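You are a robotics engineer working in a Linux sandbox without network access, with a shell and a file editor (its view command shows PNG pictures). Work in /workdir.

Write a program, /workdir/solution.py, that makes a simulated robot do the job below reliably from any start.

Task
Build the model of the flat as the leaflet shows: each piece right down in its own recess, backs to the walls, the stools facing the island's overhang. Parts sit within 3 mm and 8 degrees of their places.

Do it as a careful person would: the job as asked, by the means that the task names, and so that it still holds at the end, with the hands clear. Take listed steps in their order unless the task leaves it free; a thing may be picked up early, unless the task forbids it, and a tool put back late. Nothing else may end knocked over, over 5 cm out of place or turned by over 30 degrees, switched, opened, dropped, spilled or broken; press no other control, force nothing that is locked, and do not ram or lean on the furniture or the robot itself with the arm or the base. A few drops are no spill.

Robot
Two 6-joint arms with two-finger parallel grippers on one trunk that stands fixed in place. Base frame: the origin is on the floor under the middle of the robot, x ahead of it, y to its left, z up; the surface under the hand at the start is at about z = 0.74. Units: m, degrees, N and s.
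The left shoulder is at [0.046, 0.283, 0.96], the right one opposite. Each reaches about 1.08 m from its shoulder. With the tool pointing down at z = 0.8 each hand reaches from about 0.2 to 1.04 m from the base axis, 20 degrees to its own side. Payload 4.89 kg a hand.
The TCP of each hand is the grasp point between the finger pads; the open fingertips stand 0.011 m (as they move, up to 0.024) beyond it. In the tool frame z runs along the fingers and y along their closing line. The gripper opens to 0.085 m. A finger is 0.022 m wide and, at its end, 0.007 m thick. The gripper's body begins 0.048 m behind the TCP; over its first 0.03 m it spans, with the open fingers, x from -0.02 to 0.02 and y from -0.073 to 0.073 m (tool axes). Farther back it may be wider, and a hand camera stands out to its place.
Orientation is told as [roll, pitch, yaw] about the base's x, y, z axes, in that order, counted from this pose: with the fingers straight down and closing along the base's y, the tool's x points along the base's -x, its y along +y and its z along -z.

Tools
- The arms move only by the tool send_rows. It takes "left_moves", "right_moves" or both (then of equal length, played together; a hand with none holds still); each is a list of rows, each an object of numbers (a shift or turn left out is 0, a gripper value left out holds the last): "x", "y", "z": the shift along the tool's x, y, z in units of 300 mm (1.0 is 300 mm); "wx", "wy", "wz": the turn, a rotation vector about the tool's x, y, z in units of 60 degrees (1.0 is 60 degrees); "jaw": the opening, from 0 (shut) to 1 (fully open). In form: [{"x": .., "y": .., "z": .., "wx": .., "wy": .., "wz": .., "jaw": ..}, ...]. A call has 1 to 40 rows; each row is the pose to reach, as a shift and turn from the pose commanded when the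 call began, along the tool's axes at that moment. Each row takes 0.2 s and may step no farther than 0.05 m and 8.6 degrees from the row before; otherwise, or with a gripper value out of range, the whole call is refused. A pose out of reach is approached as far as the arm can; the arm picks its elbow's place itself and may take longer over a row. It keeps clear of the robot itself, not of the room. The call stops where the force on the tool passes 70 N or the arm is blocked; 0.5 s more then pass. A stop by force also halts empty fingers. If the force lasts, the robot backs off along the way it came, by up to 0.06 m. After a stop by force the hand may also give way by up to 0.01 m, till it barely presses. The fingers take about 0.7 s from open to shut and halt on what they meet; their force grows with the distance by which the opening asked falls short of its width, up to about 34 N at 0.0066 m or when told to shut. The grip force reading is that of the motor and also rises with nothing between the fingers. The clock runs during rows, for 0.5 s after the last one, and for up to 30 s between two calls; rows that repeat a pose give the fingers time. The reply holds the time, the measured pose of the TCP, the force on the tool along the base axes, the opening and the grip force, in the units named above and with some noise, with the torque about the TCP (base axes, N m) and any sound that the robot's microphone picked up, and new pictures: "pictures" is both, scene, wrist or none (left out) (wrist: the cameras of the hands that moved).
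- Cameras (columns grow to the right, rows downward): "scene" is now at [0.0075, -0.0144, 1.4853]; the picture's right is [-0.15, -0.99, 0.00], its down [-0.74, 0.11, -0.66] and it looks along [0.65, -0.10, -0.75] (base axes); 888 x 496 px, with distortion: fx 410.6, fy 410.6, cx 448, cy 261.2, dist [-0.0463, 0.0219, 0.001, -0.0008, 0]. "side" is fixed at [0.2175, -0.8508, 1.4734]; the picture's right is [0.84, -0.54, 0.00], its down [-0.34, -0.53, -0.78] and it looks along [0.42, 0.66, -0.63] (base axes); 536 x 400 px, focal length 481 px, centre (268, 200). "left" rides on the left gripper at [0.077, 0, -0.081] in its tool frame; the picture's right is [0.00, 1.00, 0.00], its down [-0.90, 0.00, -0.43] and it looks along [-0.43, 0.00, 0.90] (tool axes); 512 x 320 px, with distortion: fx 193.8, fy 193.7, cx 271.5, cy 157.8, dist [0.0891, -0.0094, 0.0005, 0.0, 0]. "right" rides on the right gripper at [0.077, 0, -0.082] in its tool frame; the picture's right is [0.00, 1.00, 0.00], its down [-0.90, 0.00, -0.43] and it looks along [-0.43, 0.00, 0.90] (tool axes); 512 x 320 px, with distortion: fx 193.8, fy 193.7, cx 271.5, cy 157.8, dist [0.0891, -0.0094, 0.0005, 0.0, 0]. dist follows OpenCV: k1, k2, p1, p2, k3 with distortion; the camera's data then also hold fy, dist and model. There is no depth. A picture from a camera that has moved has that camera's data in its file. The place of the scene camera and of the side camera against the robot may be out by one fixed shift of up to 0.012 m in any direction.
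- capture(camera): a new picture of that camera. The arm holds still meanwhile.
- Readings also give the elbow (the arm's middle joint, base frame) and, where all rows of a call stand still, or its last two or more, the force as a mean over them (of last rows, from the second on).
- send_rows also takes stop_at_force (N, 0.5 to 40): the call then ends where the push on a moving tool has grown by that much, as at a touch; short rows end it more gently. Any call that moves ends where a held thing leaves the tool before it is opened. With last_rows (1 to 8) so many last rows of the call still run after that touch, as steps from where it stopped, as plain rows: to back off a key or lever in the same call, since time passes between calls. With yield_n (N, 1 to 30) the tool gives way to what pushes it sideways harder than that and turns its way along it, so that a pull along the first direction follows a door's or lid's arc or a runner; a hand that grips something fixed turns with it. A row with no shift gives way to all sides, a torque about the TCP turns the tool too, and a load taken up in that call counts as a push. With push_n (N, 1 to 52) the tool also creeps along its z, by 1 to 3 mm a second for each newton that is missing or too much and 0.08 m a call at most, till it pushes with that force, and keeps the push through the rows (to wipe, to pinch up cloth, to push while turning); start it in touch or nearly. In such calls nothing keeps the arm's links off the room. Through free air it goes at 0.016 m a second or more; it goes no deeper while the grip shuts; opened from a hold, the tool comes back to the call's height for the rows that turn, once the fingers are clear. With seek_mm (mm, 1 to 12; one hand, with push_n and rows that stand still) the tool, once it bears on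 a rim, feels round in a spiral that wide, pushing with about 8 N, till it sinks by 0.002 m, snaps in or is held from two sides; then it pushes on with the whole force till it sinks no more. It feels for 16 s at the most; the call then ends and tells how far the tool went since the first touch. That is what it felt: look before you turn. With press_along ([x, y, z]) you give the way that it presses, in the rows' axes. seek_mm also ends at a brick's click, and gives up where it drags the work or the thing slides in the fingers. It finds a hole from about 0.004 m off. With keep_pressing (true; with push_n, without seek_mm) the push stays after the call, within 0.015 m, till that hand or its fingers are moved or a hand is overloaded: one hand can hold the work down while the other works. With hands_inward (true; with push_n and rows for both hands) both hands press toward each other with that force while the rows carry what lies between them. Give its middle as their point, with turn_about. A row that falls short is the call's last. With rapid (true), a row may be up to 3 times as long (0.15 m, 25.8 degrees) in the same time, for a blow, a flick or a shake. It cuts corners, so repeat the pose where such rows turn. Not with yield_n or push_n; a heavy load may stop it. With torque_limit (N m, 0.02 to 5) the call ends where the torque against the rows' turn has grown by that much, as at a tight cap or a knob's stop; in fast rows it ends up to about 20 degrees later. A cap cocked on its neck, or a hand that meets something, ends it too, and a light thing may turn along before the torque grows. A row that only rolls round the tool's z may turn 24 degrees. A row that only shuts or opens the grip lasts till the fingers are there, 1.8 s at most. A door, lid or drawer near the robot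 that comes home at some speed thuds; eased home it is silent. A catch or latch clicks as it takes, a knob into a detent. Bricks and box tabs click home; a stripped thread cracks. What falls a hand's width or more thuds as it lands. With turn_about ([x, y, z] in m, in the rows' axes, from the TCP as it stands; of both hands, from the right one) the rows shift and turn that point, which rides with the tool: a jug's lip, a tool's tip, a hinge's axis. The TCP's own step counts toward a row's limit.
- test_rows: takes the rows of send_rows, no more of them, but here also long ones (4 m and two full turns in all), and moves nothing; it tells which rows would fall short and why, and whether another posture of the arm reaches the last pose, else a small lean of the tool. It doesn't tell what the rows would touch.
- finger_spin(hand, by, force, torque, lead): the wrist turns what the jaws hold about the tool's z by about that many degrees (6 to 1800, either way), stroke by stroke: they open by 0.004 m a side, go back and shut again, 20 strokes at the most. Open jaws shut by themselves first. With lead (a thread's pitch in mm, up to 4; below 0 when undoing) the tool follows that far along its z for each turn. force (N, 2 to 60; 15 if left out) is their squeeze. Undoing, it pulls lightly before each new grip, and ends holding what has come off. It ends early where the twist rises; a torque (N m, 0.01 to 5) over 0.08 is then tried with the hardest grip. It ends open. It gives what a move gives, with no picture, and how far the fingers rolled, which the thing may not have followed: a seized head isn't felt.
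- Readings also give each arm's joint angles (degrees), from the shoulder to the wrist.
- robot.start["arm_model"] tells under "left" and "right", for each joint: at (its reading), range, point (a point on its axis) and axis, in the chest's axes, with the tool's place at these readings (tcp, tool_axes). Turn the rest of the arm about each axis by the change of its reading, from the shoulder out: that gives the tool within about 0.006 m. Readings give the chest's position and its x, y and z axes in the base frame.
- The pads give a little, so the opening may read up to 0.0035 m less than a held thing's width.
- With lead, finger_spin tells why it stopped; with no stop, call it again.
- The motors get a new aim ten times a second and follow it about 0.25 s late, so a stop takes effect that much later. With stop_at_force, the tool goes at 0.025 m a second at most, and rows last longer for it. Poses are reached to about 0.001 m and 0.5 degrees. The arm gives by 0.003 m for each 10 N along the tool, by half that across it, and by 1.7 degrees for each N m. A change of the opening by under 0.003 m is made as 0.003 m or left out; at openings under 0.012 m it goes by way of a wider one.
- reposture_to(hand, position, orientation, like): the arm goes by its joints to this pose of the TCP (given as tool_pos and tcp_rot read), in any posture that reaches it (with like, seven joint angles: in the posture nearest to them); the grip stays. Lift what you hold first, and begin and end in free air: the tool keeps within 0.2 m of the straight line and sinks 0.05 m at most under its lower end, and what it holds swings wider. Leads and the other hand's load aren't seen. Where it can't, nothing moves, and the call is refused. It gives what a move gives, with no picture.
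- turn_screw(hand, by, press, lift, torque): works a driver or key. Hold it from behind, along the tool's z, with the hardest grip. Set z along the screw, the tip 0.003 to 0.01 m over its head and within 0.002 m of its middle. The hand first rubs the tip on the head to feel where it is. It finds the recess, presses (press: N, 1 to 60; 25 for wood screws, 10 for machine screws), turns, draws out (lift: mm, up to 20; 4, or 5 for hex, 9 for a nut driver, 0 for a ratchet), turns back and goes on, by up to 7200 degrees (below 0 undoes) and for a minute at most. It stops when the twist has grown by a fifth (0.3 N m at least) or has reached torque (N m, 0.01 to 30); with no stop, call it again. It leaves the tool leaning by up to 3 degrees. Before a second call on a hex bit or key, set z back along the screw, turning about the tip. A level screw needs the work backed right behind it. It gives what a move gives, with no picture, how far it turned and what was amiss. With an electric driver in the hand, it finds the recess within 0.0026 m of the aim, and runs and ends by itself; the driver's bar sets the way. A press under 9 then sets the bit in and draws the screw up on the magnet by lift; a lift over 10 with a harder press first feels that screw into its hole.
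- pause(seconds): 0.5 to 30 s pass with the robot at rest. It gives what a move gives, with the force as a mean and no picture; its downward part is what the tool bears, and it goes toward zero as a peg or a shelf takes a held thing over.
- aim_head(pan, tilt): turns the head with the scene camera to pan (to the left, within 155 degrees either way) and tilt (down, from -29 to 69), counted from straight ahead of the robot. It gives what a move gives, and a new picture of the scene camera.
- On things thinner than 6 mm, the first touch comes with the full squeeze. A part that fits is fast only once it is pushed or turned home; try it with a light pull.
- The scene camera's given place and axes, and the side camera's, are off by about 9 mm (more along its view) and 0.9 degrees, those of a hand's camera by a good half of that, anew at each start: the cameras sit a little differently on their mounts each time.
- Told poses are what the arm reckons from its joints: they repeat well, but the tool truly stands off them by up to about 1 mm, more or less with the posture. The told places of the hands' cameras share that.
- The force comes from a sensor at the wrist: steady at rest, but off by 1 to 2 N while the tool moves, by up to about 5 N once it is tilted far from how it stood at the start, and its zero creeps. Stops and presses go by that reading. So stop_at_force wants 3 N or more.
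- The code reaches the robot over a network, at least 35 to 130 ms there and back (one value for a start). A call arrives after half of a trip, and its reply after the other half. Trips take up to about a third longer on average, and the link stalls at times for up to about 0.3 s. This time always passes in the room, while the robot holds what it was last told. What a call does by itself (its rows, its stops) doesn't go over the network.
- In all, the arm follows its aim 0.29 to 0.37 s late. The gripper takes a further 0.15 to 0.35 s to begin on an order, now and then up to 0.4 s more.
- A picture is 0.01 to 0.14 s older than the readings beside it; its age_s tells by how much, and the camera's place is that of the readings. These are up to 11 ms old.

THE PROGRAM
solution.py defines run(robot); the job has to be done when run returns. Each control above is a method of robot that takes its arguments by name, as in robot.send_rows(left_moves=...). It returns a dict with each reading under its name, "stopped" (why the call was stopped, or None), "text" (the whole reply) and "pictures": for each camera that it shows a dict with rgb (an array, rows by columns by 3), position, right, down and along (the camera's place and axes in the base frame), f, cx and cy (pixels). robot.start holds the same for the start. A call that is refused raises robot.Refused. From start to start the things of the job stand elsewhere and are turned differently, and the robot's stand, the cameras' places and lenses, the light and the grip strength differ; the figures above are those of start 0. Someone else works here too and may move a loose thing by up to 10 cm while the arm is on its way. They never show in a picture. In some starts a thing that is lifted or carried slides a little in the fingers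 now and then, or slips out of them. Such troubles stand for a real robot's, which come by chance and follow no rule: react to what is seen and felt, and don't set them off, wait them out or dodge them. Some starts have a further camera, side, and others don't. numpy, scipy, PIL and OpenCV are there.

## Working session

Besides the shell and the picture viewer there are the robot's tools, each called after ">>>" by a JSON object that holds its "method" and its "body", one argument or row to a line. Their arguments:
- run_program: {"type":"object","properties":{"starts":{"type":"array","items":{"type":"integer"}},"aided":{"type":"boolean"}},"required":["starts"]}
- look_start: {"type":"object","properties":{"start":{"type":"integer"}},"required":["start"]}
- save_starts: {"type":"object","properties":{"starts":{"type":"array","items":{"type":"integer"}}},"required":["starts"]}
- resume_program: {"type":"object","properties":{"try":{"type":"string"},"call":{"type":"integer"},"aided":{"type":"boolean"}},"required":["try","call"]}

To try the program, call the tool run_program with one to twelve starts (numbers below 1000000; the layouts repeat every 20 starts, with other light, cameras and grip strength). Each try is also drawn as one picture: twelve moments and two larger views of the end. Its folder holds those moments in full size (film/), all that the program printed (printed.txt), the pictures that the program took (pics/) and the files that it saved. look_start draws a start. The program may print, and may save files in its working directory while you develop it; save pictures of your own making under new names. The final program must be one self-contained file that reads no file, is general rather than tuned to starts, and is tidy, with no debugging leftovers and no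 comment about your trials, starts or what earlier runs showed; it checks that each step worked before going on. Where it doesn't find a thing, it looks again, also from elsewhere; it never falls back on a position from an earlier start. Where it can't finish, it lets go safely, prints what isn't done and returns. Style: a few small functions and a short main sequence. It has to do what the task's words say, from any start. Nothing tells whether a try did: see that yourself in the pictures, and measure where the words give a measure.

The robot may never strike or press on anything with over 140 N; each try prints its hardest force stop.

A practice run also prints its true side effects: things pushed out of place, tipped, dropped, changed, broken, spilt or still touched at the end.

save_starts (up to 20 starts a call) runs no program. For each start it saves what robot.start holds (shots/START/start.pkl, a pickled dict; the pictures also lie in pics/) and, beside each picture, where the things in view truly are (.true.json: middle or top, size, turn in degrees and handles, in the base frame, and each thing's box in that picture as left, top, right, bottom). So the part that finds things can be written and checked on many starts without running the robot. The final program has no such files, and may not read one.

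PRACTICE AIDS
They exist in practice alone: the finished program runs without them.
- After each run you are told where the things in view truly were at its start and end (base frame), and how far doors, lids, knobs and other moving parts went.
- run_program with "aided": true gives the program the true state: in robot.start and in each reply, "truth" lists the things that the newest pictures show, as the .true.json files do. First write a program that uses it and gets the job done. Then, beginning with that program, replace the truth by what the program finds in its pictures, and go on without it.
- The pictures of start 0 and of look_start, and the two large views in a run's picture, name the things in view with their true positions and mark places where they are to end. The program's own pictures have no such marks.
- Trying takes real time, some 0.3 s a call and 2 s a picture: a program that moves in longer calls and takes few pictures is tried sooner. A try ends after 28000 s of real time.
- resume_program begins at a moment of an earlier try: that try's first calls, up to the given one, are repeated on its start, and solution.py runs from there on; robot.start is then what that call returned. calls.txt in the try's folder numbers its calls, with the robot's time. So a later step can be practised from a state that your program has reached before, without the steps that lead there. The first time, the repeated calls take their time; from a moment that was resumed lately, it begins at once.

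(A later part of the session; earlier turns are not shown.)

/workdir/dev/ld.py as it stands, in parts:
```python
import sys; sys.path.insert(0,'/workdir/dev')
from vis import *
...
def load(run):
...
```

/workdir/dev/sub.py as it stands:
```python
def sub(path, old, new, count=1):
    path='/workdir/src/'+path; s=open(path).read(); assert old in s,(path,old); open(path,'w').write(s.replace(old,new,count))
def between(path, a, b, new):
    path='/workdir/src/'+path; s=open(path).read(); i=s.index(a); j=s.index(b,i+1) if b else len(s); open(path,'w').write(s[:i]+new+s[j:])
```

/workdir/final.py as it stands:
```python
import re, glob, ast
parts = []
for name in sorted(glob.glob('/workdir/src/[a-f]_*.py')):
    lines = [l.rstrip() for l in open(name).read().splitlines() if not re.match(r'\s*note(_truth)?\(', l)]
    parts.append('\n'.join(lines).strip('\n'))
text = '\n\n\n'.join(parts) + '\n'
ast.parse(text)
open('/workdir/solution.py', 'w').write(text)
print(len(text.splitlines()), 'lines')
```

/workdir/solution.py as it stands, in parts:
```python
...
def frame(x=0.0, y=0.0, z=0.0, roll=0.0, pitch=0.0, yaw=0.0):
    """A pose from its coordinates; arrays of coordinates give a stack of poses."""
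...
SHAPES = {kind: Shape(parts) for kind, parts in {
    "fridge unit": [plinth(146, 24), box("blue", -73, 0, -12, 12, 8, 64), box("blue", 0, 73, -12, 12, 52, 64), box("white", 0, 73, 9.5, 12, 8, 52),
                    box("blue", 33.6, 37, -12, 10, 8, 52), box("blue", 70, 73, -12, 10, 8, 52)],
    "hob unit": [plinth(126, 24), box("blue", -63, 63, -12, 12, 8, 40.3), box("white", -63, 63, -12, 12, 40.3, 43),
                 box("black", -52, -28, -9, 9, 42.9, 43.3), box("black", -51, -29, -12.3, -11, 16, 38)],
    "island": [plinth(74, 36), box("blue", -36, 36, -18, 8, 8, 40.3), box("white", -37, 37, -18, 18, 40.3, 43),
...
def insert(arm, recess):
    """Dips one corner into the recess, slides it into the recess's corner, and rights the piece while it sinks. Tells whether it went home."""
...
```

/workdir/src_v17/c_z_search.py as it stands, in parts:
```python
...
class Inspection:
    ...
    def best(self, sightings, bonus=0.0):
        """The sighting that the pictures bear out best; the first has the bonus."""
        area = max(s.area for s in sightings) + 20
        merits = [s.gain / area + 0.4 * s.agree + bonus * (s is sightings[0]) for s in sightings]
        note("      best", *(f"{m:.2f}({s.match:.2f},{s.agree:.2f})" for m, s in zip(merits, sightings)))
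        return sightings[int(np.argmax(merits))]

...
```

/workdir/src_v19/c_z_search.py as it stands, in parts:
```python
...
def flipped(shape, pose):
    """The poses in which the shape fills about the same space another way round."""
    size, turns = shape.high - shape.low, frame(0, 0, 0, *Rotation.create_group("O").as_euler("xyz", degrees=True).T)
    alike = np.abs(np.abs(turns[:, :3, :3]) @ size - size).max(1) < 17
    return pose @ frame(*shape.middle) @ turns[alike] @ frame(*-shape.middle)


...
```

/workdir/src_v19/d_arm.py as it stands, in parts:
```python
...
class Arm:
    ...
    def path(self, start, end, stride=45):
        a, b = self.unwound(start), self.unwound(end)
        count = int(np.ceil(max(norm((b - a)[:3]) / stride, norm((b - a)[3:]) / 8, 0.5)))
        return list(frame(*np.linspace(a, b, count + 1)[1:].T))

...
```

```bash
cd /workdir; ls runs/024_start100 runs/024_start100/film; cat runs/024_start100/printed.txt | head; tail -3 runs/024_start100/calls.txt; df -h /workdir | tail -1; du -sh runs
```

```text
runs/024_start100:
calls.txt
film
film.png
pics
printed.txt
solution.py

runs/024_start100/film:
00_0s.png
01_41s.png
02_82s.png
03_140s.png
04_201s.png
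05_284s.png
06_439s.png
07_611s.png
08_798s.png
09_939s.png
10_1110s.png
11_1237s.png
solution.py:745: UserWarning: Gimbal lock detected. Setting third angle to zero since it is not possible to uniquely determine all angles.
  seen = likeliest([seen, self.anywhere()], 0.04)
All pieces sit in their recesses.
570 1229.6 s send_rows
571 1229.6 s capture
572 1236.8 s send_rows
/dev/vda        252G   11G   71G  14% /
9.2G	runs
```

View /workdir/runs/024_start105/film.png

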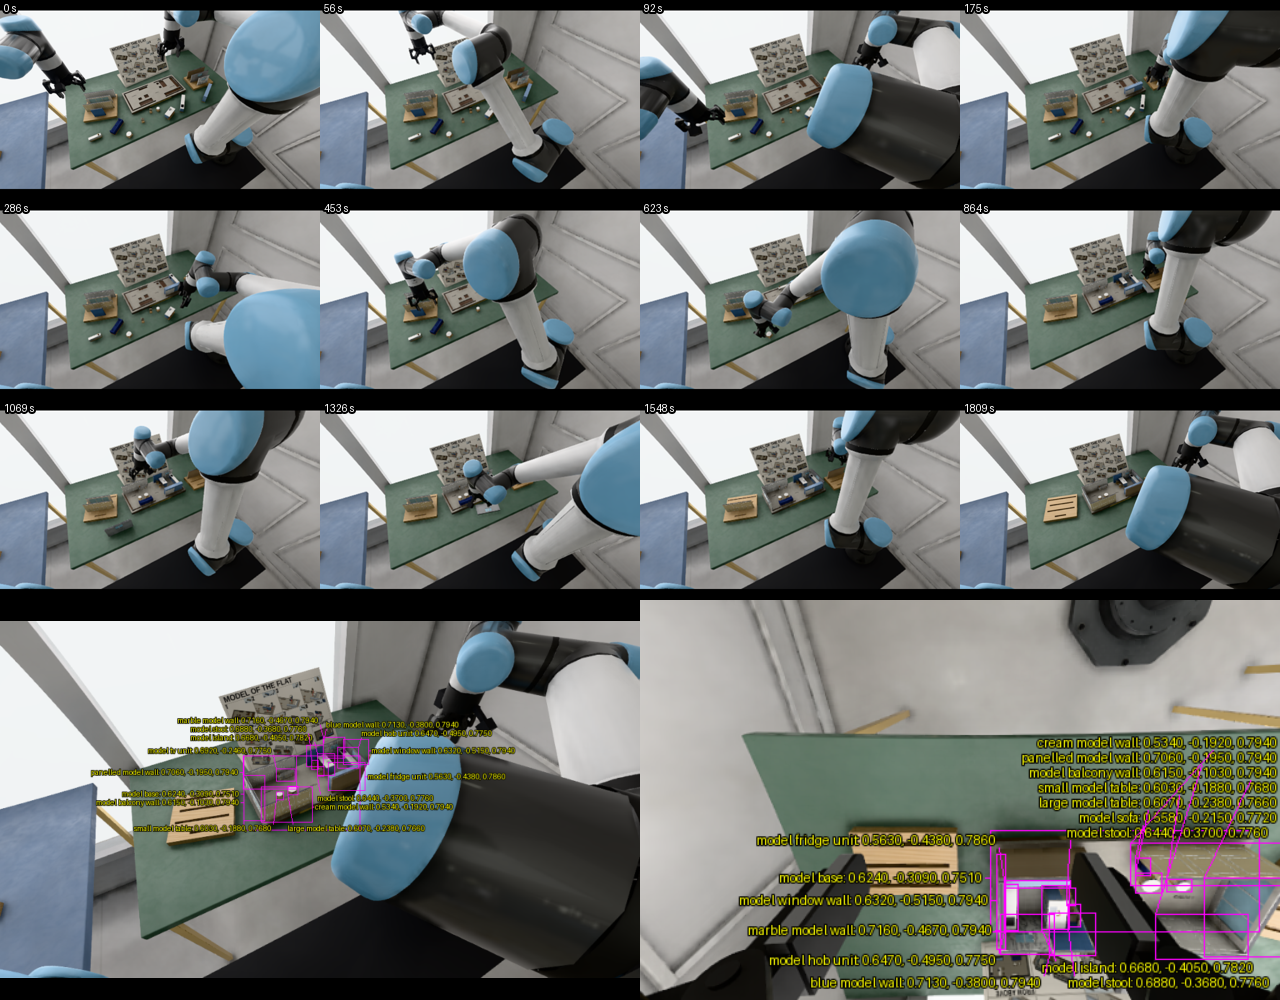

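```bash
cd /workdir; cat > dev/endcheck.py <<'EOF'
# stdin: per line: start, then x y z yaw (mm, deg) for base,hob,fridge,island,stool,stool,tv,sofa,large,small,balcony,window,panelled,blue,marble,cream
import sys, numpy as np
K=[('hob',187,15,-90,775,360),('fridge',126,-66,180,786,360),('island',98,41,90,782,360),('stool',62,None,90,776,360),('stool',62,None,90,776,360),('tv',-60,70,0,775,360),('sofa',-96,-62,180,772,360),('large',-72,-14,0,766,90),('small',-122,-16,0,768,90),('balcony',-206,0,90,794,180),('window',206,0,-90,794,180),('panelled',-111,86,0,794,180),('blue',75,86,0,794,180),('marble',162,86,0,794,180),('cream',-121,-86,180,794,180)]
for line in sys.stdin:
    v=[float(t) for t in line.replace(';',' ').split()]
    if not v: continue
    s,v=int(v[0]),np.array(v[1:]).reshape(-1,4); b=v[0]; best=None
    for yaw in b[3]+np.linspace(-.5,.5,11):
        c,sn=np.cos(np.radians(yaw)),np.sin(np.radians(yaw)); d=v[1:,:2]-b[:2]; loc=np.c_[c*d[:,0]+sn*d[:,1],-sn*d[:,0]+c*d[:,1]]
        st=[62,18] if loc[3,1]>loc[4,1] else [18,62]
        want=np.array([[k[1],k[2] if k[2] is not None else st[i-3]] for i,k in enumerate(K)])
        e=np.linalg.norm(loc-want,axis=1)
        if best is None or (e**2).sum()<(best**2).sum(): best=e
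    dz=np.abs(v[1:,2]-[k[4] for k in K]); dy=[abs((p[3]-b[3]-k[3]+k[5]/2)%k[5]-k[5]/2) for p,k in zip(v[1:],K)]
    print(s,'worst xy %.1f mm (%s)'%(best.max(),K[best.argmax()][0]),'z %.0f mm'%dz.max(),'yaw %.0f deg'%max(dy))
EOF
python dev/endcheck.py <<'EOF'
100 665 -151 751 -87;688 -338 775 -177;605 -280 786 93;710 -247 782 3;686 -212 776 3;729 -210 776 3;733 -89 775 -87;598 -59 772 93;648 -80 766 -177;644 -31 768 -87;656 55 794 -177;674 -357 794 3;746 -36 794 93;755 -223 794 -87;759 -309 794 -88;574 -35 794 -87
101 680 -103 751 -91;692 -291 775 179;613 -228 786 89;719 -201 782 -1;741 -166 776 -1;698 -165 776 -1;751 -45 775 -91;619 -6 772 89;668 -31 766 89;666 19 768 -91;684 103 794 -1;677 -309 794 -1;768 7 794 -91;765 -180 794 -91;764 -267 794 89;596 18 794 -91
102 644 -149 751 -87;670 -335 775 -176;586 -279 786 94;690 -244 782 3;709 -206 776 4;665 -209 776 4;710 -85 775 -86;576 -57 772 93;626 -78 766 93;620 -28 768 -175;631 57 794 4;656 -354 794 4;722 -33 794 -87;734 -219 794 -87;739 -305 794 -86;551 -34 794 -87
103 645 -307 751 -91;657 -494 775 179;577 -432 786 89;684 -405 782 -1;662 -368 776 -1;706 -369 776 0;717 -247 775 -91;585 -209 772 89;633 -235 766 89;632 -184 768 -1;649 -101 794 179;641 -512 794 -1;734 -198 794 -91;730 -383 794 89;728 -470 794 -91;562 -184 794 -91
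104 678 -245 751 -89;694 -432 775 -179;613 -372 786 91;719 -342 782 0;696 -306 776 1;740 -306 776 0;748 -185 775 -89;615 -149 772 91;664 -173 766 -89;661 -123 768 -179;676 -39 794 -179;679 -451 794 0;763 -134 794 -89;764 -319 794 91;765 -406 794 -90;591 -125 794 -89
105 624 -309 751 -88;647 -495 775 -178;563 -438 786 92;668 -405 782 2;644 -370 776 3;688 -368 776 3;692 -246 775 -88;558 -215 772 92;607 -238 766 2;603 -188 768 -177;615 -103 794 -178;632 -515 794 2;706 -195 794 -88;713 -380 794 92;716 -467 794 -88;534 -192 794 -88
106 673 -99 751 -88;695 -285 775 -178;613 -228 786 92;718 -194 782 2;693 -160 776 2;737 -158 776 2;741 -36 775 -88;607 -6 772 92;657 -27 766 92;652 23 768 93;664 107 794 2;681 -304 794 2;755 16 794 -88;762 -170 794 -87;766 -257 794 92;582 19 794 -88
107 531 -146 751 -91;542 -333 775 179;462 -270 786 89;570 -244 782 -1;591 -208 776 -1;547 -208 776 -1;602 -86 775 -91;470 -49 772 89;518 -74 766 -91;517 -24 768 -179;534 60 794 179;527 -352 794 -1;619 -37 794 -91;616 -223 794 -90;614 -309 794 -91;446 -24 794 -91
108 609 -247 751 -90;621 -434 775 179;541 -371 786 90;648 -344 782 0;626 -308 776 0;670 -309 776 0;679 -187 775 -90;547 -150 772 89;596 -175 766 -1;594 -124 768 2;610 -41 794 179;606 -453 794 0;696 -136 794 -90;694 -322 794 90;694 -409 794 -90;523 -125 794 -91
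EOF
ls runs/024_start105/pics | wc -l; ls runs/024_start105/pics | sed -n '1,6p'; ls runs/024_start105/pics | tail -4; cat runs/024_start105/pics/$(ls runs/024_start105/pics | grep json | tail -1) | head -c 600
```

```text
100 worst xy 1.4 mm (tv) z 0 mm yaw 1 deg
101 worst xy 1.3 mm (cream) z 0 mm yaw 0 deg
102 worst xy 1.3 mm (stool) z 0 mm yaw 2 deg
103 worst xy 1.6 mm (tv) z 0 mm yaw 1 deg
104 worst xy 1.1 mm (island) z 0 mm yaw 1 deg
105 worst xy 0.9 mm (island) z 0 mm yaw 1 deg
106 worst xy 1.2 mm (island) z 0 mm yaw 1 deg
107 worst xy 1.4 mm (stool) z 0 mm yaw 2 deg
108 worst xy 1.8 mm (island) z 0 mm yaw 2 deg
538
000_left.json
000_left.png
000_right.json
000_right.png
000_scene.json
000_scene.png
861_right.json
861_right.png
863_right.json
863_right.png
{"position": [0.48, -0.2947, 0.989], "right": [0.8666, 0.4989, 0.0008], "down": [0.386, -0.6716, 0.6325], "along": [0.316, -0.5478, -0.7746], "f": 193.8, "cx": 271.5, "cy": 157.8, "fy": 193.7, "dist": [0.0891, -0.0094, 0.0005, 0.0, 0], "model": "radial", "age_s": 0.042}
```

```bash
cd /workdir; cat > dev/sheet.py <<'EOF'
import sys, glob, os, cv2, numpy as np
run, a, b, out = sys.argv[1], int(sys.argv[2]), int(sys.argv[3]), sys.argv[4]
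cols = int(sys.argv[5]) if len(sys.argv) > 5 else 6
fs = [f for f in sorted(glob.glob(f'/workdir/runs/{run}/pics/*.png'), key=lambda f: int(os.path.basename(f).split('_')[0])) if a <= int(os.path.basename(f).split('_')[0]) <= b]
w = 1536 // cols; h = w * 5 // 8; ims = []
for f in fs:
    im = cv2.resize(cv2.imread(f), (w, h), interpolation=cv2.INTER_AREA); cv2.putText(im, os.path.basename(f)[:-4], (2, 12), 0, 0.45, (0, 255, 255), 1); ims.append(im)
ims += [np.zeros((h, w, 3), np.uint8)] * (-len(ims) % cols)
cv2.imwrite(out, np.vstack([np.hstack(ims[i:i + cols]) for i in range(0, len(ims), cols)])); print(len(fs))
EOF
awk '$2>850 && $2<1560' runs/024_start105/calls.txt | awk 'NR%25==1'; python dev/sheet.py 024_start105 440 700 view/s105.png 9
```

```text
410 850.6 s send_rows
435 910.0 s send_rows
460 995.7 s send_rows
485 1055.7 s capture
510 1111.7 s send_rows
535 1168.9 s send_rows
560 1235.7 s capture
585 1291.2 s send_rows
610 1365.8 s send_rows
635 1426.8 s send_rows
660 1491.1 s send_rows
685 1543.6 s capture
79
```

View /workdir/view/s105.png

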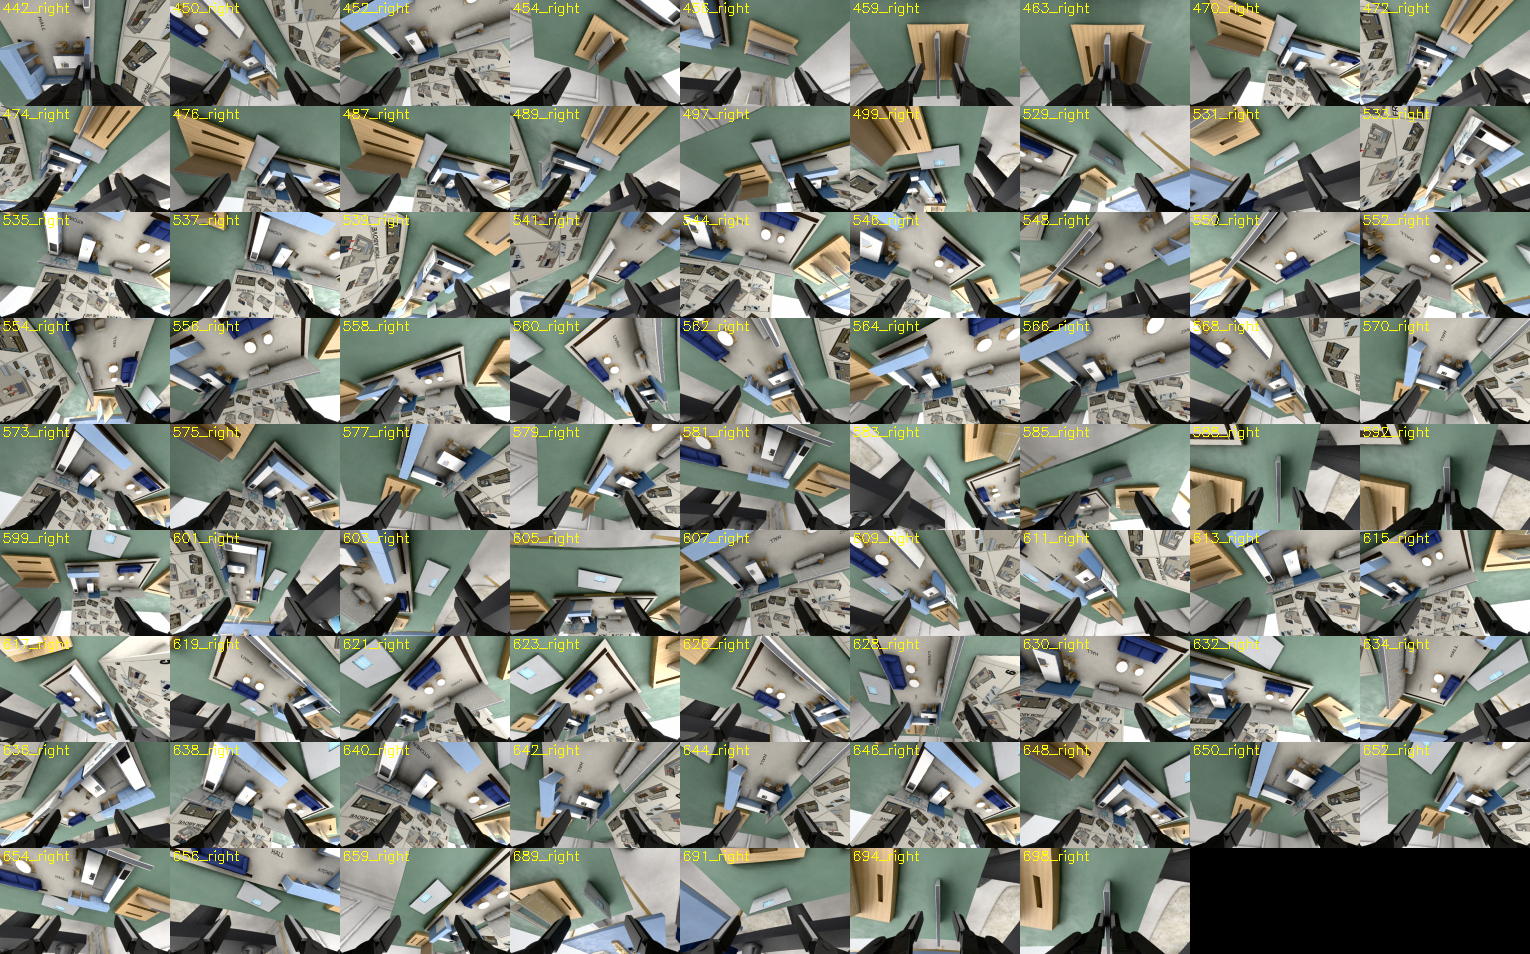

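```bash
cd /workdir; python - <<'EOF'
import sys; sys.path.insert(0,'/workdir/dev')
from sub import sub
sub('c_z_search.py', '''    size, turns = shape.high - shape.low, frame(0, 0, 0, *Rotation.create_group("O").as_euler("xyz", degrees=True).T)
''', '''    size, turns = shape.high - shape.low, np.tile(np.eye(4), (24, 1, 1))
    turns[:, :3, :3] = Rotation.create_group("O").as_matrix()
''')
EOF
python final.py; diff final_v1.py solution.py; python - <<'EOF'
import sys, warnings; sys.path.insert(0,'/workdir')
import numpy as np, solution as s, final_v1 as f
for k in s.SHAPES:
    p=s.frame(1,2,3,4,5,6)
    with warnings.catch_warnings():
        warnings.simplefilter('error'); a=s.flipped(s.SHAPES[k],p)
    with warnings.catch_warnings():
        warnings.simplefilter('ignore'); b=f.flipped(f.SHAPES[k],p)
    assert a.shape==b.shape and np.abs(a-b).max()<1e-6,k
print('same')
EOF
cp solution.py final_v2.py
```

```text
1547 lines
584c584,585
<     size, turns = shape.high - shape.low, frame(0, 0, 0, *Rotation.create_group("O").as_euler("xyz", degrees=True).T)
---
>     size, turns = shape.high - shape.low, np.tile(np.eye(4), (24, 1, 1))
>     turns[:, :3, :3] = Rotation.create_group("O").as_matrix()
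same
```

>>> {"method": "run_program", "body": {
  "starts": [109,110,111,112,113,114,115,116,117]
}}

```text
start 109: the program ran to its end; ended at 1211 s after 556 calls; force stops 0; side effects: none; picture: runs/025_start109/film.png
truly, at the start (base frame, m): model base middle [0.549, -0.154, 0.751], turned -88.0 degrees; model hob unit middle [0.367, -0.585, 0.761], turned -73.0 degrees; model fridge unit middle [0.384, -0.452, 0.772], turned 20.0 degrees; model island middle [0.373, -0.097, 0.768], turned 60.0 degrees; model stool middle [0.397, -0.028, 0.762], turned -6.0 degrees; model stool middle [0.421, 0.119, 0.762], turned -146.0 degrees; model tv unit middle [0.479, 0.349, 0.761], turned -22.0 degrees; model sofa middle [0.35, 0.119, 0.758], turned 68.0 degrees; large model table middle [0.75, 0.122, 0.752], turned -111.0 degrees; small model table middle [0.392, -0.313, 0.754], turned 25.0 degrees; model balcony wall middle [0.58, 0.198, 0.792], turned -89.0 degrees; model window wall middle [0.617, -0.501, 0.792], turned -93.0 degrees; panelled model wall middle [0.63, 0.199, 0.792], turned -89.0 degrees; blue model wall middle [0.481, 0.195, 0.792], turned -89.0 degrees; marble model wall middle [0.567, -0.499, 0.792], turned -93.0 degrees; cream model wall middle [0.531, 0.197, 0.792], turned -89.0 degrees
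truly, at the end (base frame, m): model base middle [0.549, -0.154, 0.751], turned -88.0 degrees; model hob unit middle [0.57, -0.34, 0.775], turned -178.0 degrees; model fridge unit middle [0.487, -0.282, 0.786], turned 92.0 degrees; model island middle [0.593, -0.25, 0.782], turned 2.0 degrees; model stool middle [0.612, -0.213, 0.776], turned 2.0 degrees; model stool middle [0.568, -0.215, 0.776], turned 2.0 degrees; model tv unit middle [0.616, -0.091, 0.775], turned -88.0 degrees; model sofa middle [0.483, -0.06, 0.772], turned 92.0 degrees; large model table middle [0.532, -0.082, 0.766], turned -177.0 degrees; small model table middle [0.528, -0.033, 0.768], turned 92.0 degrees; model balcony wall middle [0.541, 0.052, 0.794], turned -178.0 degrees; model window wall middle [0.555, -0.36, 0.794], turned 2.0 degrees; panelled model wall middle [0.631, -0.039, 0.794], turned -88.0 degrees; blue model wall middle [0.637, -0.226, 0.794], turned -88.0 degrees; marble model wall middle [0.64, -0.312, 0.794], turned -88.0 degrees; cream model wall middle [0.459, -0.036, 0.794], turned -88.0 degrees
All pieces sit in their recesses.

start 110: the program ran to its end; ended at 1246 s after 580 calls; force stops 0; side effects: none; picture: runs/025_start110/film.png
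truly, at the start (base frame, m): model base middle [0.667, -0.158, 0.751], turned -93.0 degrees; model hob unit middle [0.438, -0.401, 0.761], turned -80.0 degrees; model fridge unit middle [0.553, -0.575, 0.772], turned 77.0 degrees; model island middle [0.461, -0.164, 0.768], turned -143.0 degrees; model stool middle [0.523, -0.046, 0.762], turned -28.0 degrees; model stool middle [0.495, 0.043, 0.762], turned -146.0 degrees; model tv unit middle [0.598, 0.145, 0.761], turned -108.0 degrees; model sofa middle [0.485, 0.142, 0.758], turned 27.0 degrees; large model table middle [0.459, 0.215, 0.752], turned 91.0 degrees; small model table middle [0.499, -0.256, 0.754], turned 129.0 degrees; model balcony wall middle [0.777, 0.21, 0.792], turned -81.0 degrees; model window wall middle [0.698, -0.513, 0.792], turned -75.0 degrees; panelled model wall middle [0.827, 0.218, 0.792], turned -81.0 degrees; blue model wall middle [0.679, 0.194, 0.792], turned -81.0 degrees; marble model wall middle [0.649, -0.526, 0.792], turned -75.0 degrees; cream model wall middle [0.728, 0.202, 0.792], turned -81.0 degrees
truly, at the end (base frame, m): model base middle [0.666, -0.158, 0.751], turned -93.0 degrees; model hob unit middle [0.669, -0.345, 0.775], turned 177.0 degrees; model fridge unit middle [0.593, -0.279, 0.786], turned 86.0 degrees; model island middle [0.7, -0.258, 0.782], turned -3.0 degrees; model stool middle [0.68, -0.221, 0.776], turned -4.0 degrees; model stool middle [0.724, -0.223, 0.776], turned -3.0 degrees; model tv unit middle [0.74, -0.103, 0.775], turned -93.0 degrees; model sofa middle [0.61, -0.059, 0.772], turned 86.0 degrees; large model table middle [0.657, -0.086, 0.766], turned 87.0 degrees; small model table middle [0.657, -0.036, 0.768], turned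 178.0 degrees; model balcony wall middle [0.678, 0.047, 0.794], turned -3.0 degrees; model window wall middle [0.653, -0.363, 0.794], turned -3.0 degrees; panelled model wall middle [0.758, -0.052, 0.794], turned -93.0 degrees; blue model wall middle [0.747, -0.239, 0.794], turned -93.0 degrees; marble model wall middle [0.742, -0.325, 0.794], turned 86.0 degrees; cream model wall middle [0.587, -0.032, 0.794], turned -94.0 degrees
Setback with the island: it is no longer where it was.
All pieces sit in their recesses.

start 111: the program ran to its end; ended at 1320 s after 622 calls; force stops 0; side effects: none; picture: runs/025_start111/film.png
truly, at the start (base frame, m): model base middle [0.623, -0.291, 0.751], turned -91.0 degrees; model hob unit middle [0.422, -0.475, 0.761], turned -170.0 degrees; model fridge unit middle [0.469, -0.602, 0.772], turned -58.0 degrees; model island middle [0.455, -0.366, 0.768], turned -72.0 degrees; model stool middle [0.464, -0.199, 0.762], turned -55.0 degrees; model stool middle [0.464, -0.265, 0.762], turned 52.0 degrees; model tv unit middle [0.49, 0.0, 0.761], turned 106.0 degrees; model sofa middle [0.408, -0.106, 0.758], turned 43.0 degrees; large model table middle [0.787, -0.029, 0.752], turned -153.0 degrees; small model table middle [0.379, -0.284, 0.754], turned -148.0 degrees; model balcony wall middle [0.656, 0.09, 0.792], turned -90.0 degrees; model window wall middle [0.67, -0.682, 0.792], turned -127.0 degrees; panelled model wall middle [0.706, 0.09, 0.792], turned -90.0 degrees; blue model wall middle [0.556, 0.09, 0.792], turned -90.0 degrees; marble model wall middle [0.63, -0.651, 0.792], turned -127.0 degrees; cream model wall middle [0.606, 0.09, 0.792], turned -90.0 degrees
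truly, at the end (base frame, m): model base middle [0.622, -0.291, 0.751], turned -91.0 degrees; model hob unit middle [0.635, -0.479, 0.775], turned 179.0 degrees; model fridge unit middle [0.555, -0.416, 0.786], turned 89.0 degrees; model island middle [0.662, -0.389, 0.782], turned -1.0 degrees; model stool middle [0.683, -0.354, 0.776], turned 0.0 degrees; model stool middle [0.639, -0.353, 0.776], turned -1.0 degrees; model tv unit middle [0.693, -0.233, 0.775], turned -91.0 degrees; model sofa middle [0.561, -0.195, 0.772], turned 89.0 degrees; large model table middle [0.61, -0.22, 0.766], turned -91.0 degrees; small model table middle [0.608, -0.169, 0.768], turned -92.0 degrees; model balcony wall middle [0.624, -0.085, 0.794], turned 179.0 degrees; model window wall middle [0.62, -0.498, 0.794], turned 179.0 degrees; panelled model wall middle [0.71, -0.182, 0.794], turned -91.0 degrees; blue model wall middle [0.708, -0.367, 0.794], turned 89.0 degrees; marble model wall middle [0.707, -0.454, 0.794], turned 89.0 degrees; cream model wall middle [0.537, -0.17, 0.794], turned -91.0 degrees
Setback with the fridge unit: it slipped out of the fingers.
Setback with the tv unit: it slipped out of the fingers.
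All pieces sit in their recesses.

start 112: the program ran to its end; ended at 1216 s after 575 calls; force stops 0; side effects: none; picture: runs/025_start112/film.png
truly, at the start (base frame, m): model base middle [0.565, -0.159, 0.751], turned -89.0 degrees; model hob unit middle [0.45, -0.48, 0.761], turned 123.0 degrees; model fridge unit middle [0.329, -0.417, 0.772], turned -75.0 degrees; model island middle [0.356, -0.093, 0.768], turned -115.0 degrees; model stool middle [0.372, -0.18, 0.762], turned 170.0 degrees; model stool middle [0.416, 0.023, 0.762], turned 16.0 degrees; model tv unit middle [0.414, 0.351, 0.761], turned 57.0 degrees; model sofa middle [0.402, 0.208, 0.758], turned 93.0 degrees; large model table middle [0.325, -0.231, 0.752], turned 120.0 degrees; small model table middle [0.412, 0.066, 0.754], turned 171.0 degrees; model balcony wall middle [0.708, 0.211, 0.792], turned -97.0 degrees; model window wall middle [0.59, -0.544, 0.792], turned -91.0 degrees; panelled model wall middle [0.757, 0.205, 0.792], turned -97.0 degrees; blue model wall middle [0.608, 0.223, 0.792], turned -97.0 degrees; marble model wall middle [0.54, -0.543, 0.792], turned -91.0 degrees; cream model wall middle [0.658, 0.217, 0.792], turned -97.0 degrees
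truly, at the end (base frame, m): model base middle [0.565, -0.16, 0.751], turned -89.0 degrees; model hob unit middle [0.584, -0.347, 0.775], turned -179.0 degrees; model fridge unit middle [0.502, -0.288, 0.786], turned 91.0 degrees; model island middle [0.608, -0.256, 0.782], turned 1.0 degrees; model stool middle [0.584, -0.222, 0.776], turned 2.0 degrees; model stool middle [0.628, -0.22, 0.776], turned 1.0 degrees; model tv unit middle [0.634, -0.098, 0.775], turned -89.0 degrees; model sofa middle [0.5, -0.066, 0.772], turned 91.0 degrees; large model table middle [0.549, -0.089, 0.766], turned -179.0 degrees; small model table middle [0.546, -0.038, 0.768], turned 93.0 degrees; model balcony wall middle [0.559, 0.046, 0.794], turned -179.0 degrees; model window wall middle [0.569, -0.366, 0.794], turned 1.0 degrees; panelled model wall middle [0.648, -0.047, 0.794], turned 91.0 degrees; blue model wall middle [0.653, -0.233, 0.794], turned -89.0 degrees; marble model wall middle [0.655, -0.319, 0.794], turned -88.0 degrees; cream model wall middle [0.476, -0.042, 0.794], turned -89.0 degrees
All pieces sit in their recesses.

start 113: the program ran to its end; ended at 1200 s after 559 calls; force stops 0; side effects: none; picture: runs/025_start113/film.png
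truly, at the start (base frame, m): model base middle [0.563, -0.089, 0.751], turned -90.0 degrees; model hob unit middle [0.342, -0.241, 0.761], turned 109.0 degrees; model fridge unit middle [0.424, -0.443, 0.772], turned -92.0 degrees; model island middle [0.363, -0.083, 0.768], turned 99.0 degrees; model stool middle [0.421, -0.143, 0.762], turned -118.0 degrees; model stool middle [0.416, -0.039, 0.762], turned -73.0 degrees; model tv unit middle [0.455, 0.333, 0.761], turned 31.0 degrees; model sofa middle [0.338, 0.31, 0.758], turned -53.0 degrees; large model table middle [0.396, 0.167, 0.752], turned -174.0 degrees; small model table middle [0.388, 0.007, 0.754], turned -87.0 degrees; model balcony wall middle [0.65, 0.291, 0.792], turned -86.0 degrees; model window wall middle [0.623, -0.434, 0.792], turned -80.0 degrees; panelled model wall middle [0.699, 0.294, 0.792], turned -86.0 degrees; blue model wall middle [0.55, 0.285, 0.792], turned -86.0 degrees; marble model wall middle [0.573, -0.443, 0.792], turned -80.0 degrees; cream model wall middle [0.6, 0.288, 0.792], turned -86.0 degrees
truly, at the end (base frame, m): model base middle [0.563, -0.089, 0.751], turned -90.0 degrees; model hob unit middle [0.579, -0.276, 0.775], turned -179.0 degrees; model fridge unit middle [0.499, -0.215, 0.786], turned 90.0 degrees; model island middle [0.605, -0.186, 0.782], turned 0.0 degrees; model stool middle [0.626, -0.151, 0.776], turned 0.0 degrees; model stool middle [0.581, -0.15, 0.776], turned 1.0 degrees; model tv unit middle [0.633, -0.028, 0.775], turned -89.0 degrees; model sofa middle [0.5, 0.006, 0.772], turned 90.0 degrees; large model table middle [0.548, -0.017, 0.766], turned 91.0 degrees; small model table middle [0.546, 0.033, 0.768], turned -179.0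 degrees; model balcony wall middle [0.561, 0.117, 0.794], turned 1.0 degrees; model window wall middle [0.564, -0.295, 0.794], turned 1.0 degrees; panelled model wall middle [0.649, 0.023, 0.794], turned -90.0 degrees; blue model wall middle [0.65, -0.163, 0.794], turned -89.0 degrees; marble model wall middle [0.651, -0.251, 0.794], turned 91.0 degrees; cream model wall middle [0.476, 0.031, 0.794], turned -90.0 degrees
All pieces sit in their recesses.

start 114: the program ran to its end; ended at 1750 s after 792 calls; force stops 0; side effects: none; picture: runs/025_start114/film.png
truly, at the start (base frame, m): model base middle [0.572, -0.146, 0.751], turned -91.0 degrees; model hob unit middle [0.399, -0.29, 0.761], turned -70.0 degrees; model fridge unit middle [0.393, -0.412, 0.772], turned 175.0 degrees; model island middle [0.383, -0.173, 0.768], turned -12.0 degrees; model stool middle [0.395, -0.094, 0.762], turned 121.0 degrees; model stool middle [0.325, -0.078, 0.762], turned 27.0 degrees; model tv unit middle [0.418, 0.374, 0.761], turned -170.0 degrees; model sofa middle [0.382, 0.192, 0.758], turned 29.0 degrees; large model table middle [0.395, -0.02, 0.752], turned 33.0 degrees; small model table middle [0.406, 0.263, 0.754], turned -174.0 degrees; model balcony wall middle [0.647, 0.23, 0.792], turned -102.0 degrees; model window wall middle [0.571, -0.51, 0.792], turned -84.0 degrees; panelled model wall middle [0.696, 0.22, 0.792], turned -102.0 degrees; blue model wall middle [0.549, 0.251, 0.792], turned -102.0 degrees; marble model wall middle [0.521, -0.515, 0.792], turned -84.0 degrees; cream model wall middle [0.598, 0.241, 0.792], turned -102.0 degrees
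truly, at the end (base frame, m): model base middle [0.572, -0.146, 0.751], turned -91.0 degrees; model hob unit middle [0.584, -0.333, 0.775], turned 179.0 degrees; model fridge unit middle [0.504, -0.27, 0.786], turned 89.0 degrees; model island middle [0.612, -0.244, 0.782], turned -1.0 degrees; model stool middle [0.633, -0.208, 0.776], turned -1.0 degrees; model stool middle [0.589, -0.207, 0.776], turned -1.0 degrees; model tv unit middle [0.644, -0.087, 0.775], turned -91.0 degrees; model sofa middle [0.512, -0.049, 0.772], turned 89.0 degrees; large model table middle [0.56, -0.073, 0.766], turned -1.0 degrees; small model table middle [0.558, -0.023, 0.768], turned 90.0 degrees; model balcony wall middle [0.575, 0.061, 0.794], turned 179.0 degrees; model window wall middle [0.569, -0.351, 0.794], turned -1.0 degrees; panelled model wall middle [0.659, -0.035, 0.794], turned 89.0 degrees; blue model wall middle [0.657, -0.221, 0.794], turned -90.0 degrees; marble model wall middle [0.656, -0.308, 0.794], turned -91.0 degrees; cream model wall middle [0.488, -0.024, 0.794], turned -91.0 degrees
Setback with the marble wall: it slipped out of the fingers.
Setback with the marble wall: it slipped out of the fingers.
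All pieces sit in their recesses.

start 115: the program ran to its end; ended at 1391 s after 643 calls; force stops 0; side effects: none; picture: runs/025_start115/film.png
truly, at the start (base frame, m): model base middle [0.663, -0.199, 0.751], turned -86.0 degrees; model hob unit middle [0.459, -0.402, 0.761], turned -171.0 degrees; model fridge unit middle [0.529, -0.572, 0.772], turned -131.0 degrees; model island middle [0.454, -0.301, 0.768], turned -64.0 degrees; model stool middle [0.515, -0.228, 0.762], turned 12.0 degrees; model stool middle [0.492, -0.113, 0.762], turned -33.0 degrees; model tv unit middle [0.448, 0.073, 0.761], turned 92.0 degrees; model sofa middle [0.509, 0.234, 0.758], turned -109.0 degrees; large model table middle [0.52, 0.106, 0.752], turned -1.0 degrees; small model table middle [0.442, -0.112, 0.754], turned 168.0 degrees; model balcony wall middle [0.728, 0.178, 0.792], turned -104.0 degrees; model window wall middle [0.714, -0.557, 0.792], turned -114.0 degrees; panelled model wall middle [0.776, 0.166, 0.792], turned -104.0 degrees; blue model wall middle [0.63, 0.202, 0.792], turned -104.0 degrees; marble model wall middle [0.669, -0.537, 0.792], turned -114.0 degrees; cream model wall middle [0.679, 0.19, 0.792], turned -104.0 degrees
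truly, at the end (base frame, m): model base middle [0.662, -0.199, 0.751], turned -86.0 degrees; model hob unit middle [0.689, -0.385, 0.775], turned -176.0 degrees; model fridge unit middle [0.604, -0.328, 0.786], turned 93.0 degrees; model island middle [0.709, -0.294, 0.782], turned 4.0 degrees; model stool middle [0.684, -0.26, 0.776], turned 3.0 degrees; model stool middle [0.728, -0.257, 0.776], turned 3.0 degrees; model tv unit middle [0.729, -0.134, 0.775], turned -86.0 degrees; model sofa middle [0.594, -0.107, 0.772], turned 94.0 degrees; large model table middle [0.644, -0.128, 0.766], turned 94.0 degrees; small model table middle [0.639, -0.079, 0.768], turned -86.0 degrees; model balcony wall middle [0.65, 0.006, 0.794], turned -177.0 degrees; model window wall middle [0.675, -0.405, 0.794], turned -176.0 degrees; panelled model wall middle [0.741, -0.083, 0.794], turned -86.0 degrees; blue model wall middle [0.753, -0.268, 0.794], turned 94.0 degrees; marble model wall middle [0.758, -0.355, 0.794], turned 94.0 degrees; cream model wall middle [0.569, -0.084, 0.794], turned -86.0 degrees
Setback with the balcony wall: it does not go into its recess.
All pieces sit in their recesses.

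start 116: the program ran to its end; ended at 1201 s after 555 calls; force stops 0; side effects: none; picture: runs/025_start116/film.png
truly, at the start (base frame, m): model base middle [0.551, -0.093, 0.751], turned -93.0 degrees; model hob unit middle [0.349, -0.447, 0.761], turned 63.0 degrees; model fridge unit middle [0.709, -0.389, 0.772], turned -141.0 degrees; model island middle [0.301, -0.112, 0.768], turned -48.0 degrees; model stool middle [0.387, -0.069, 0.762], turned 62.0 degrees; model stool middle [0.391, 0.048, 0.762], turned -140.0 degrees; model tv unit middle [0.362, 0.312, 0.761], turned 172.0 degrees; model sofa middle [0.402, 0.416, 0.758], turned -88.0 degrees; large model table middle [0.343, 0.238, 0.752], turned -156.0 degrees; small model table middle [0.406, 0.207, 0.754], turned -61.0 degrees; model balcony wall middle [0.574, 0.284, 0.792], turned -96.0 degrees; model window wall middle [0.539, -0.465, 0.792], turned -89.0 degrees; panelled model wall middle [0.624, 0.279, 0.792], turned -96.0 degrees; blue model wall middle [0.474, 0.295, 0.792], turned -96.0 degrees; marble model wall middle [0.489, -0.465, 0.792], turned -89.0 degrees; cream model wall middle [0.524, 0.289, 0.792], turned -96.0 degrees
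truly, at the end (base frame, m): model base middle [0.551, -0.093, 0.751], turned -93.0 degrees; model hob unit middle [0.555, -0.281, 0.775], turned 177.0 degrees; model fridge unit middle [0.478, -0.215, 0.786], turned 87.0 degrees; model island middle [0.586, -0.193, 0.782], turned -3.0 degrees; model stool middle [0.565, -0.155, 0.776], turned -3.0 degrees; model stool middle [0.609, -0.159, 0.776], turned -3.0 degrees; model tv unit middle [0.624, -0.038, 0.775], turned -93.0 degrees; model sofa middle [0.494, 0.007, 0.772], turned 86.0 degrees; large model table middle [0.541, -0.02, 0.766], turned 87.0 degrees; small model table middle [0.542, 0.03, 0.768], turned 177.0 degrees; model balcony wall middle [0.562, 0.113, 0.794], turned 177.0 degrees; model window wall middle [0.539, -0.299, 0.794], turned -3.0 degrees; panelled model wall middle [0.643, 0.013, 0.794], turned 87.0 degrees; blue model wall middle [0.633, -0.173, 0.794], turned -93.0 degrees; marble model wall middle [0.628, -0.26, 0.794], turned 87.0 degrees; cream model wall middle [0.472, 0.032, 0.794], turned -93.0 degrees
All pieces sit in their recesses.

start 117: the program ran to its end; ended at 1549 s after 702 calls; force stops 0; side effects: none; picture: runs/025_start117/film.png
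truly, at the start (base frame, m): model base middle [0.695, -0.09, 0.751], turned -89.0 degrees; model hob unit middle [0.456, -0.478, 0.761], turned 91.0 degrees; model fridge unit middle [0.502, -0.231, 0.772], turned 137.0 degrees; model island middle [0.479, -0.123, 0.768], turned -8.0 degrees; model stool middle [0.437, -0.061, 0.762], turned 81.0 degrees; model stool middle [0.541, 0.082, 0.762], turned -8.0 degrees; model tv unit middle [0.524, 0.322, 0.761], turned -96.0 degrees; model sofa middle [0.532, 0.18, 0.758], turned 126.0 degrees; large model table middle [0.496, 0.033, 0.752], turned 11.0 degrees; small model table middle [0.447, 0.299, 0.754], turned -177.0 degrees; model balcony wall middle [0.762, 0.272, 0.792], turned -103.0 degrees; model window wall middle [0.601, -0.448, 0.792], turned -68.0 degrees; panelled model wall middle [0.811, 0.261, 0.792], turned -103.0 degrees; blue model wall middle [0.665, 0.293, 0.792], turned -103.0 degrees; marble model wall middle [0.555, -0.467, 0.792], turned -68.0 degrees; cream model wall middle [0.714, 0.282, 0.792], turned -103.0 degrees
truly, at the end (base frame, m): model base middle [0.694, -0.09, 0.751], turned -89.0 degrees; model hob unit middle [0.712, -0.277, 0.775], turned -179.0 degrees; model fridge unit middle [0.631, -0.217, 0.786], turned 91.0 degrees; model island middle [0.737, -0.188, 0.782], turned 1.0 degrees; model stool middle [0.757, -0.151, 0.776], turned 1.0 degrees; model stool middle [0.713, -0.152, 0.776], turned 1.0 degrees; model tv unit middle [0.764, -0.029, 0.775], turned -89.0 degrees; model sofa middle [0.63, 0.004, 0.772], turned 91.0 degrees; large model table middle [0.679, -0.019, 0.766], turned 91.0 degrees; small model table middle [0.677, 0.031, 0.768], turned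 -178.0 degrees; model balcony wall middle [0.69, 0.115, 0.794], turned -179.0 degrees; model window wall middle [0.698, -0.296, 0.794], turned 1.0 degrees; panelled model wall middle [0.778, 0.023, 0.794], turned 91.0 degrees; blue model wall middle [0.782, -0.164, 0.794], turned -89.0 degrees; marble model wall middle [0.783, -0.251, 0.794], turned 90.0 degrees; cream model wall middle [0.606, 0.03, 0.794], turned 91.0 degrees
Setback with the blue wall: the fingers did not shut on it.
All pieces sit in their recesses.
```

```bash
cd /workdir; python dev/endcheck.py <<'EOF'
109 549 -154 751 -88;570 -340 775 -178;487 -282 786 92;593 -250 782 2;612 -213 776 2;568 -215 776 2;616 -91 775 -88;483 -60 772 92;532 -82 766 -177;528 -33 768 92;541 52 794 -178;555 -360 794 2;631 -39 794 -88;637 -226 794 -88;640 -312 794 -88;459 -36 794 -88
110 666 -158 751 -93;669 -345 775 177;593 -279 786 86;700 -258 782 -3;680 -221 776 -4;724 -223 776 -3;740 -103 775 -93;610 -59 772 86;657 -86 766 87;657 -36 768 178;678 47 794 -3;653 -363 794 -3;758 -52 794 -93;747 -239 794 -93;742 -325 794 86;587 -32 794 -94
111 622 -291 751 -91;635 -479 775 179;555 -416 786 89;662 -389 782 -1;683 -354 776 0;639 -353 776 -1;693 -233 775 -91;561 -195 772 89;610 -220 766 -91;608 -169 768 -92;624 -85 794 179;620 -498 794 179;710 -182 794 -91;708 -367 794 89;707 -454 794 89;537 -170 794 -91
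112 565 -160 751 -89;584 -347 775 -179;502 -288 786 91;608 -256 782 1;584 -222 776 2;628 -220 776 1;634 -98 775 -89;500 -66 772 91;549 -89 766 -179;546 -38 768 93;559 46 794 -179;569 -366 794 1;648 -47 794 91;653 -233 794 -89;655 -319 794 -88;476 -42 794 -89
113 563 -89 751 -90;579 -276 775 -179;499 -215 786 90;605 -186 782 0;626 -151 776 0;581 -150 776 1;633 -28 775 -89;500 6 772 90;548 -17 766 91;546 33 768 -179;561 117 794 1;564 -295 794 1;649 23 794 -90;650 -163 794 -89;651 -251 794 91;476 31 794 -90
114 572 -146 751 -91;584 -333 775 179;504 -270 786 89;612 -244 782 -1;633 -208 776 -1;589 -207 776 -1;644 -87 775 -91;512 -49 772 89;560 -73 766 -1;558 -23 768 90;575 61 794 179;569 -351 794 -1;659 -35 794 89;657 -221 794 -90;656 -308 794 -91;488 -24 794 -91
115 662 -199 751 -86;689 -385 775 -176;604 -328 786 93;709 -294 782 4;684 -260 776 3;728 -257 776 3;729 -134 775 -86;594 -107 772 94;644 -128 766 94;639 -79 768 -86;650 6 794 -177;675 -405 794 -176;741 -83 794 -86;753 -268 794 94;758 -355 794 94;569 -84 794 -86
116 551 -93 751 -93;555 -281 775 177;478 -215 786 87;586 -193 782 -3;565 -155 776 -3;609 -159 776 -3;624 -38 775 -93;494 7 772 86;541 -20 766 87;542 30 768 177;562 113 794 177;539 -299 794 -3;643 13 794 87;633 -173 794 -93;628 -260 794 87;472 32 794 -93
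117 694 -90 751 -89;712 -277 775 -179;631 -217 786 91;737 -188 782 1;757 -151 776 1;713 -152 776 1;764 -29 775 -89;630 4 772 91;679 -19 766 91;677 31 768 -178;690 115 794 -179;698 -296 794 1;778 23 794 91;782 -164 794 -89;783 -251 794 90;606 30 794 91
EOF
cat > dev/ends.py <<'EOF'
# the last hand pictures that show the brown wall best, one per run
import sys, glob, os, json, cv2, numpy as np
sys.path.insert(0,'/workdir')
out, ims = sys.argv[1], []
for line in sys.stdin:
    if not line.split(): continue
    run, x, y, yaw = line.split(); c, s = np.cos(np.radians(float(yaw))), np.sin(np.radians(float(yaw)))
    at = lambda u, v, z: np.array([float(x) + c*u - s*v, float(y) + s*u + c*v, z]) / 1000
    fs = sorted(glob.glob(f'/workdir/runs/{run}/pics/*.json'), key=lambda f: int(os.path.basename(f).split('_')[0]))[-32:]
    best = None
    for f in fs:
        j = json.load(open(f)); R = np.array([j['right'], j['down'], j['along']]); P = np.array([at(u, -90, z) for u, z in ((50, 762), (210, 762), (210, 834), (50, 834))])
        uv = cv2.projectPoints((P - j['position']) @ R.T, np.zeros(3), np.zeros(3), np.array([[j['f'], 0, j['cx']], [0, j['fy'], j['cy']], [0, 0, 1]]), np.array(j['dist']))[0][:, 0]
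        outside = (np.array(j['position']) - at(130, -90, 800)) @ np.array([s, -c, 0]) > 0
        if (uv > 5).all() and (uv < [507, 250]).all():
            m = cv2.contourArea(np.float32(uv)) * (1 if outside else .05)
            if best is None or m > best[0]: best = m, f, uv
    im = cv2.imread(best[1][:-4] + 'png'); k = 3; im = cv2.resize(im, None, fx=k, fy=k, interpolation=cv2.INTER_CUBIC); uv = (best[2] + .5) * k
    for p in uv: cv2.circle(im, tuple(int(v) for v in p), 3, (255, 0, 255), -1)
    cx, cy = np.clip(uv.mean(0), [330, 220], [512*k - 330, 320*k - 220]).astype(int)
    im = cv2.resize(im[cy-220:cy+220, cx-330:cx+330], (480, 320), interpolation=cv2.INTER_AREA); cv2.putText(im, run + ' ' + os.path.basename(best[1])[:-5], (2, 14), 0, .5, (0, 255, 255), 1); ims.append(im)
ims += [np.zeros_like(ims[0])] * (-len(ims) % 3)
cv2.imwrite(out, np.vstack([np.hstack(ims[i:i+3]) for i in range(0, len(ims), 3)]))
EOF
python dev/ends.py view/e025.png <<'EOF'
025_start109 549 -154 -88.2
025_start110 666 -158 -93.4
025_start111 622 -291 -90.7
025_start112 565 -160 -88.7
025_start113 563 -89 -89.6
025_start114 572 -146 -90.8
025_start115 662 -199 -86.4
025_start116 551 -93 -93.2
025_start117 694 -90 -89
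EOF
```

```text
109 worst xy 1.4 mm (stool) z 0 mm yaw 1 deg
110 worst xy 1.0 mm (island) z 0 mm yaw 1 deg
111 worst xy 1.7 mm (large) z 0 mm yaw 1 deg
112 worst xy 1.0 mm (island) z 0 mm yaw 2 deg
113 worst xy 1.1 mm (fridge) z 0 mm yaw 1 deg
114 worst xy 1.3 mm (panelled) z 0 mm yaw 1 deg
115 worst xy 1.2 mm (tv) z 0 mm yaw 1 deg
116 worst xy 1.0 mm (stool) z 0 mm yaw 1 deg
117 worst xy 1.3 mm (small) z 0 mm yaw 1 deg
```

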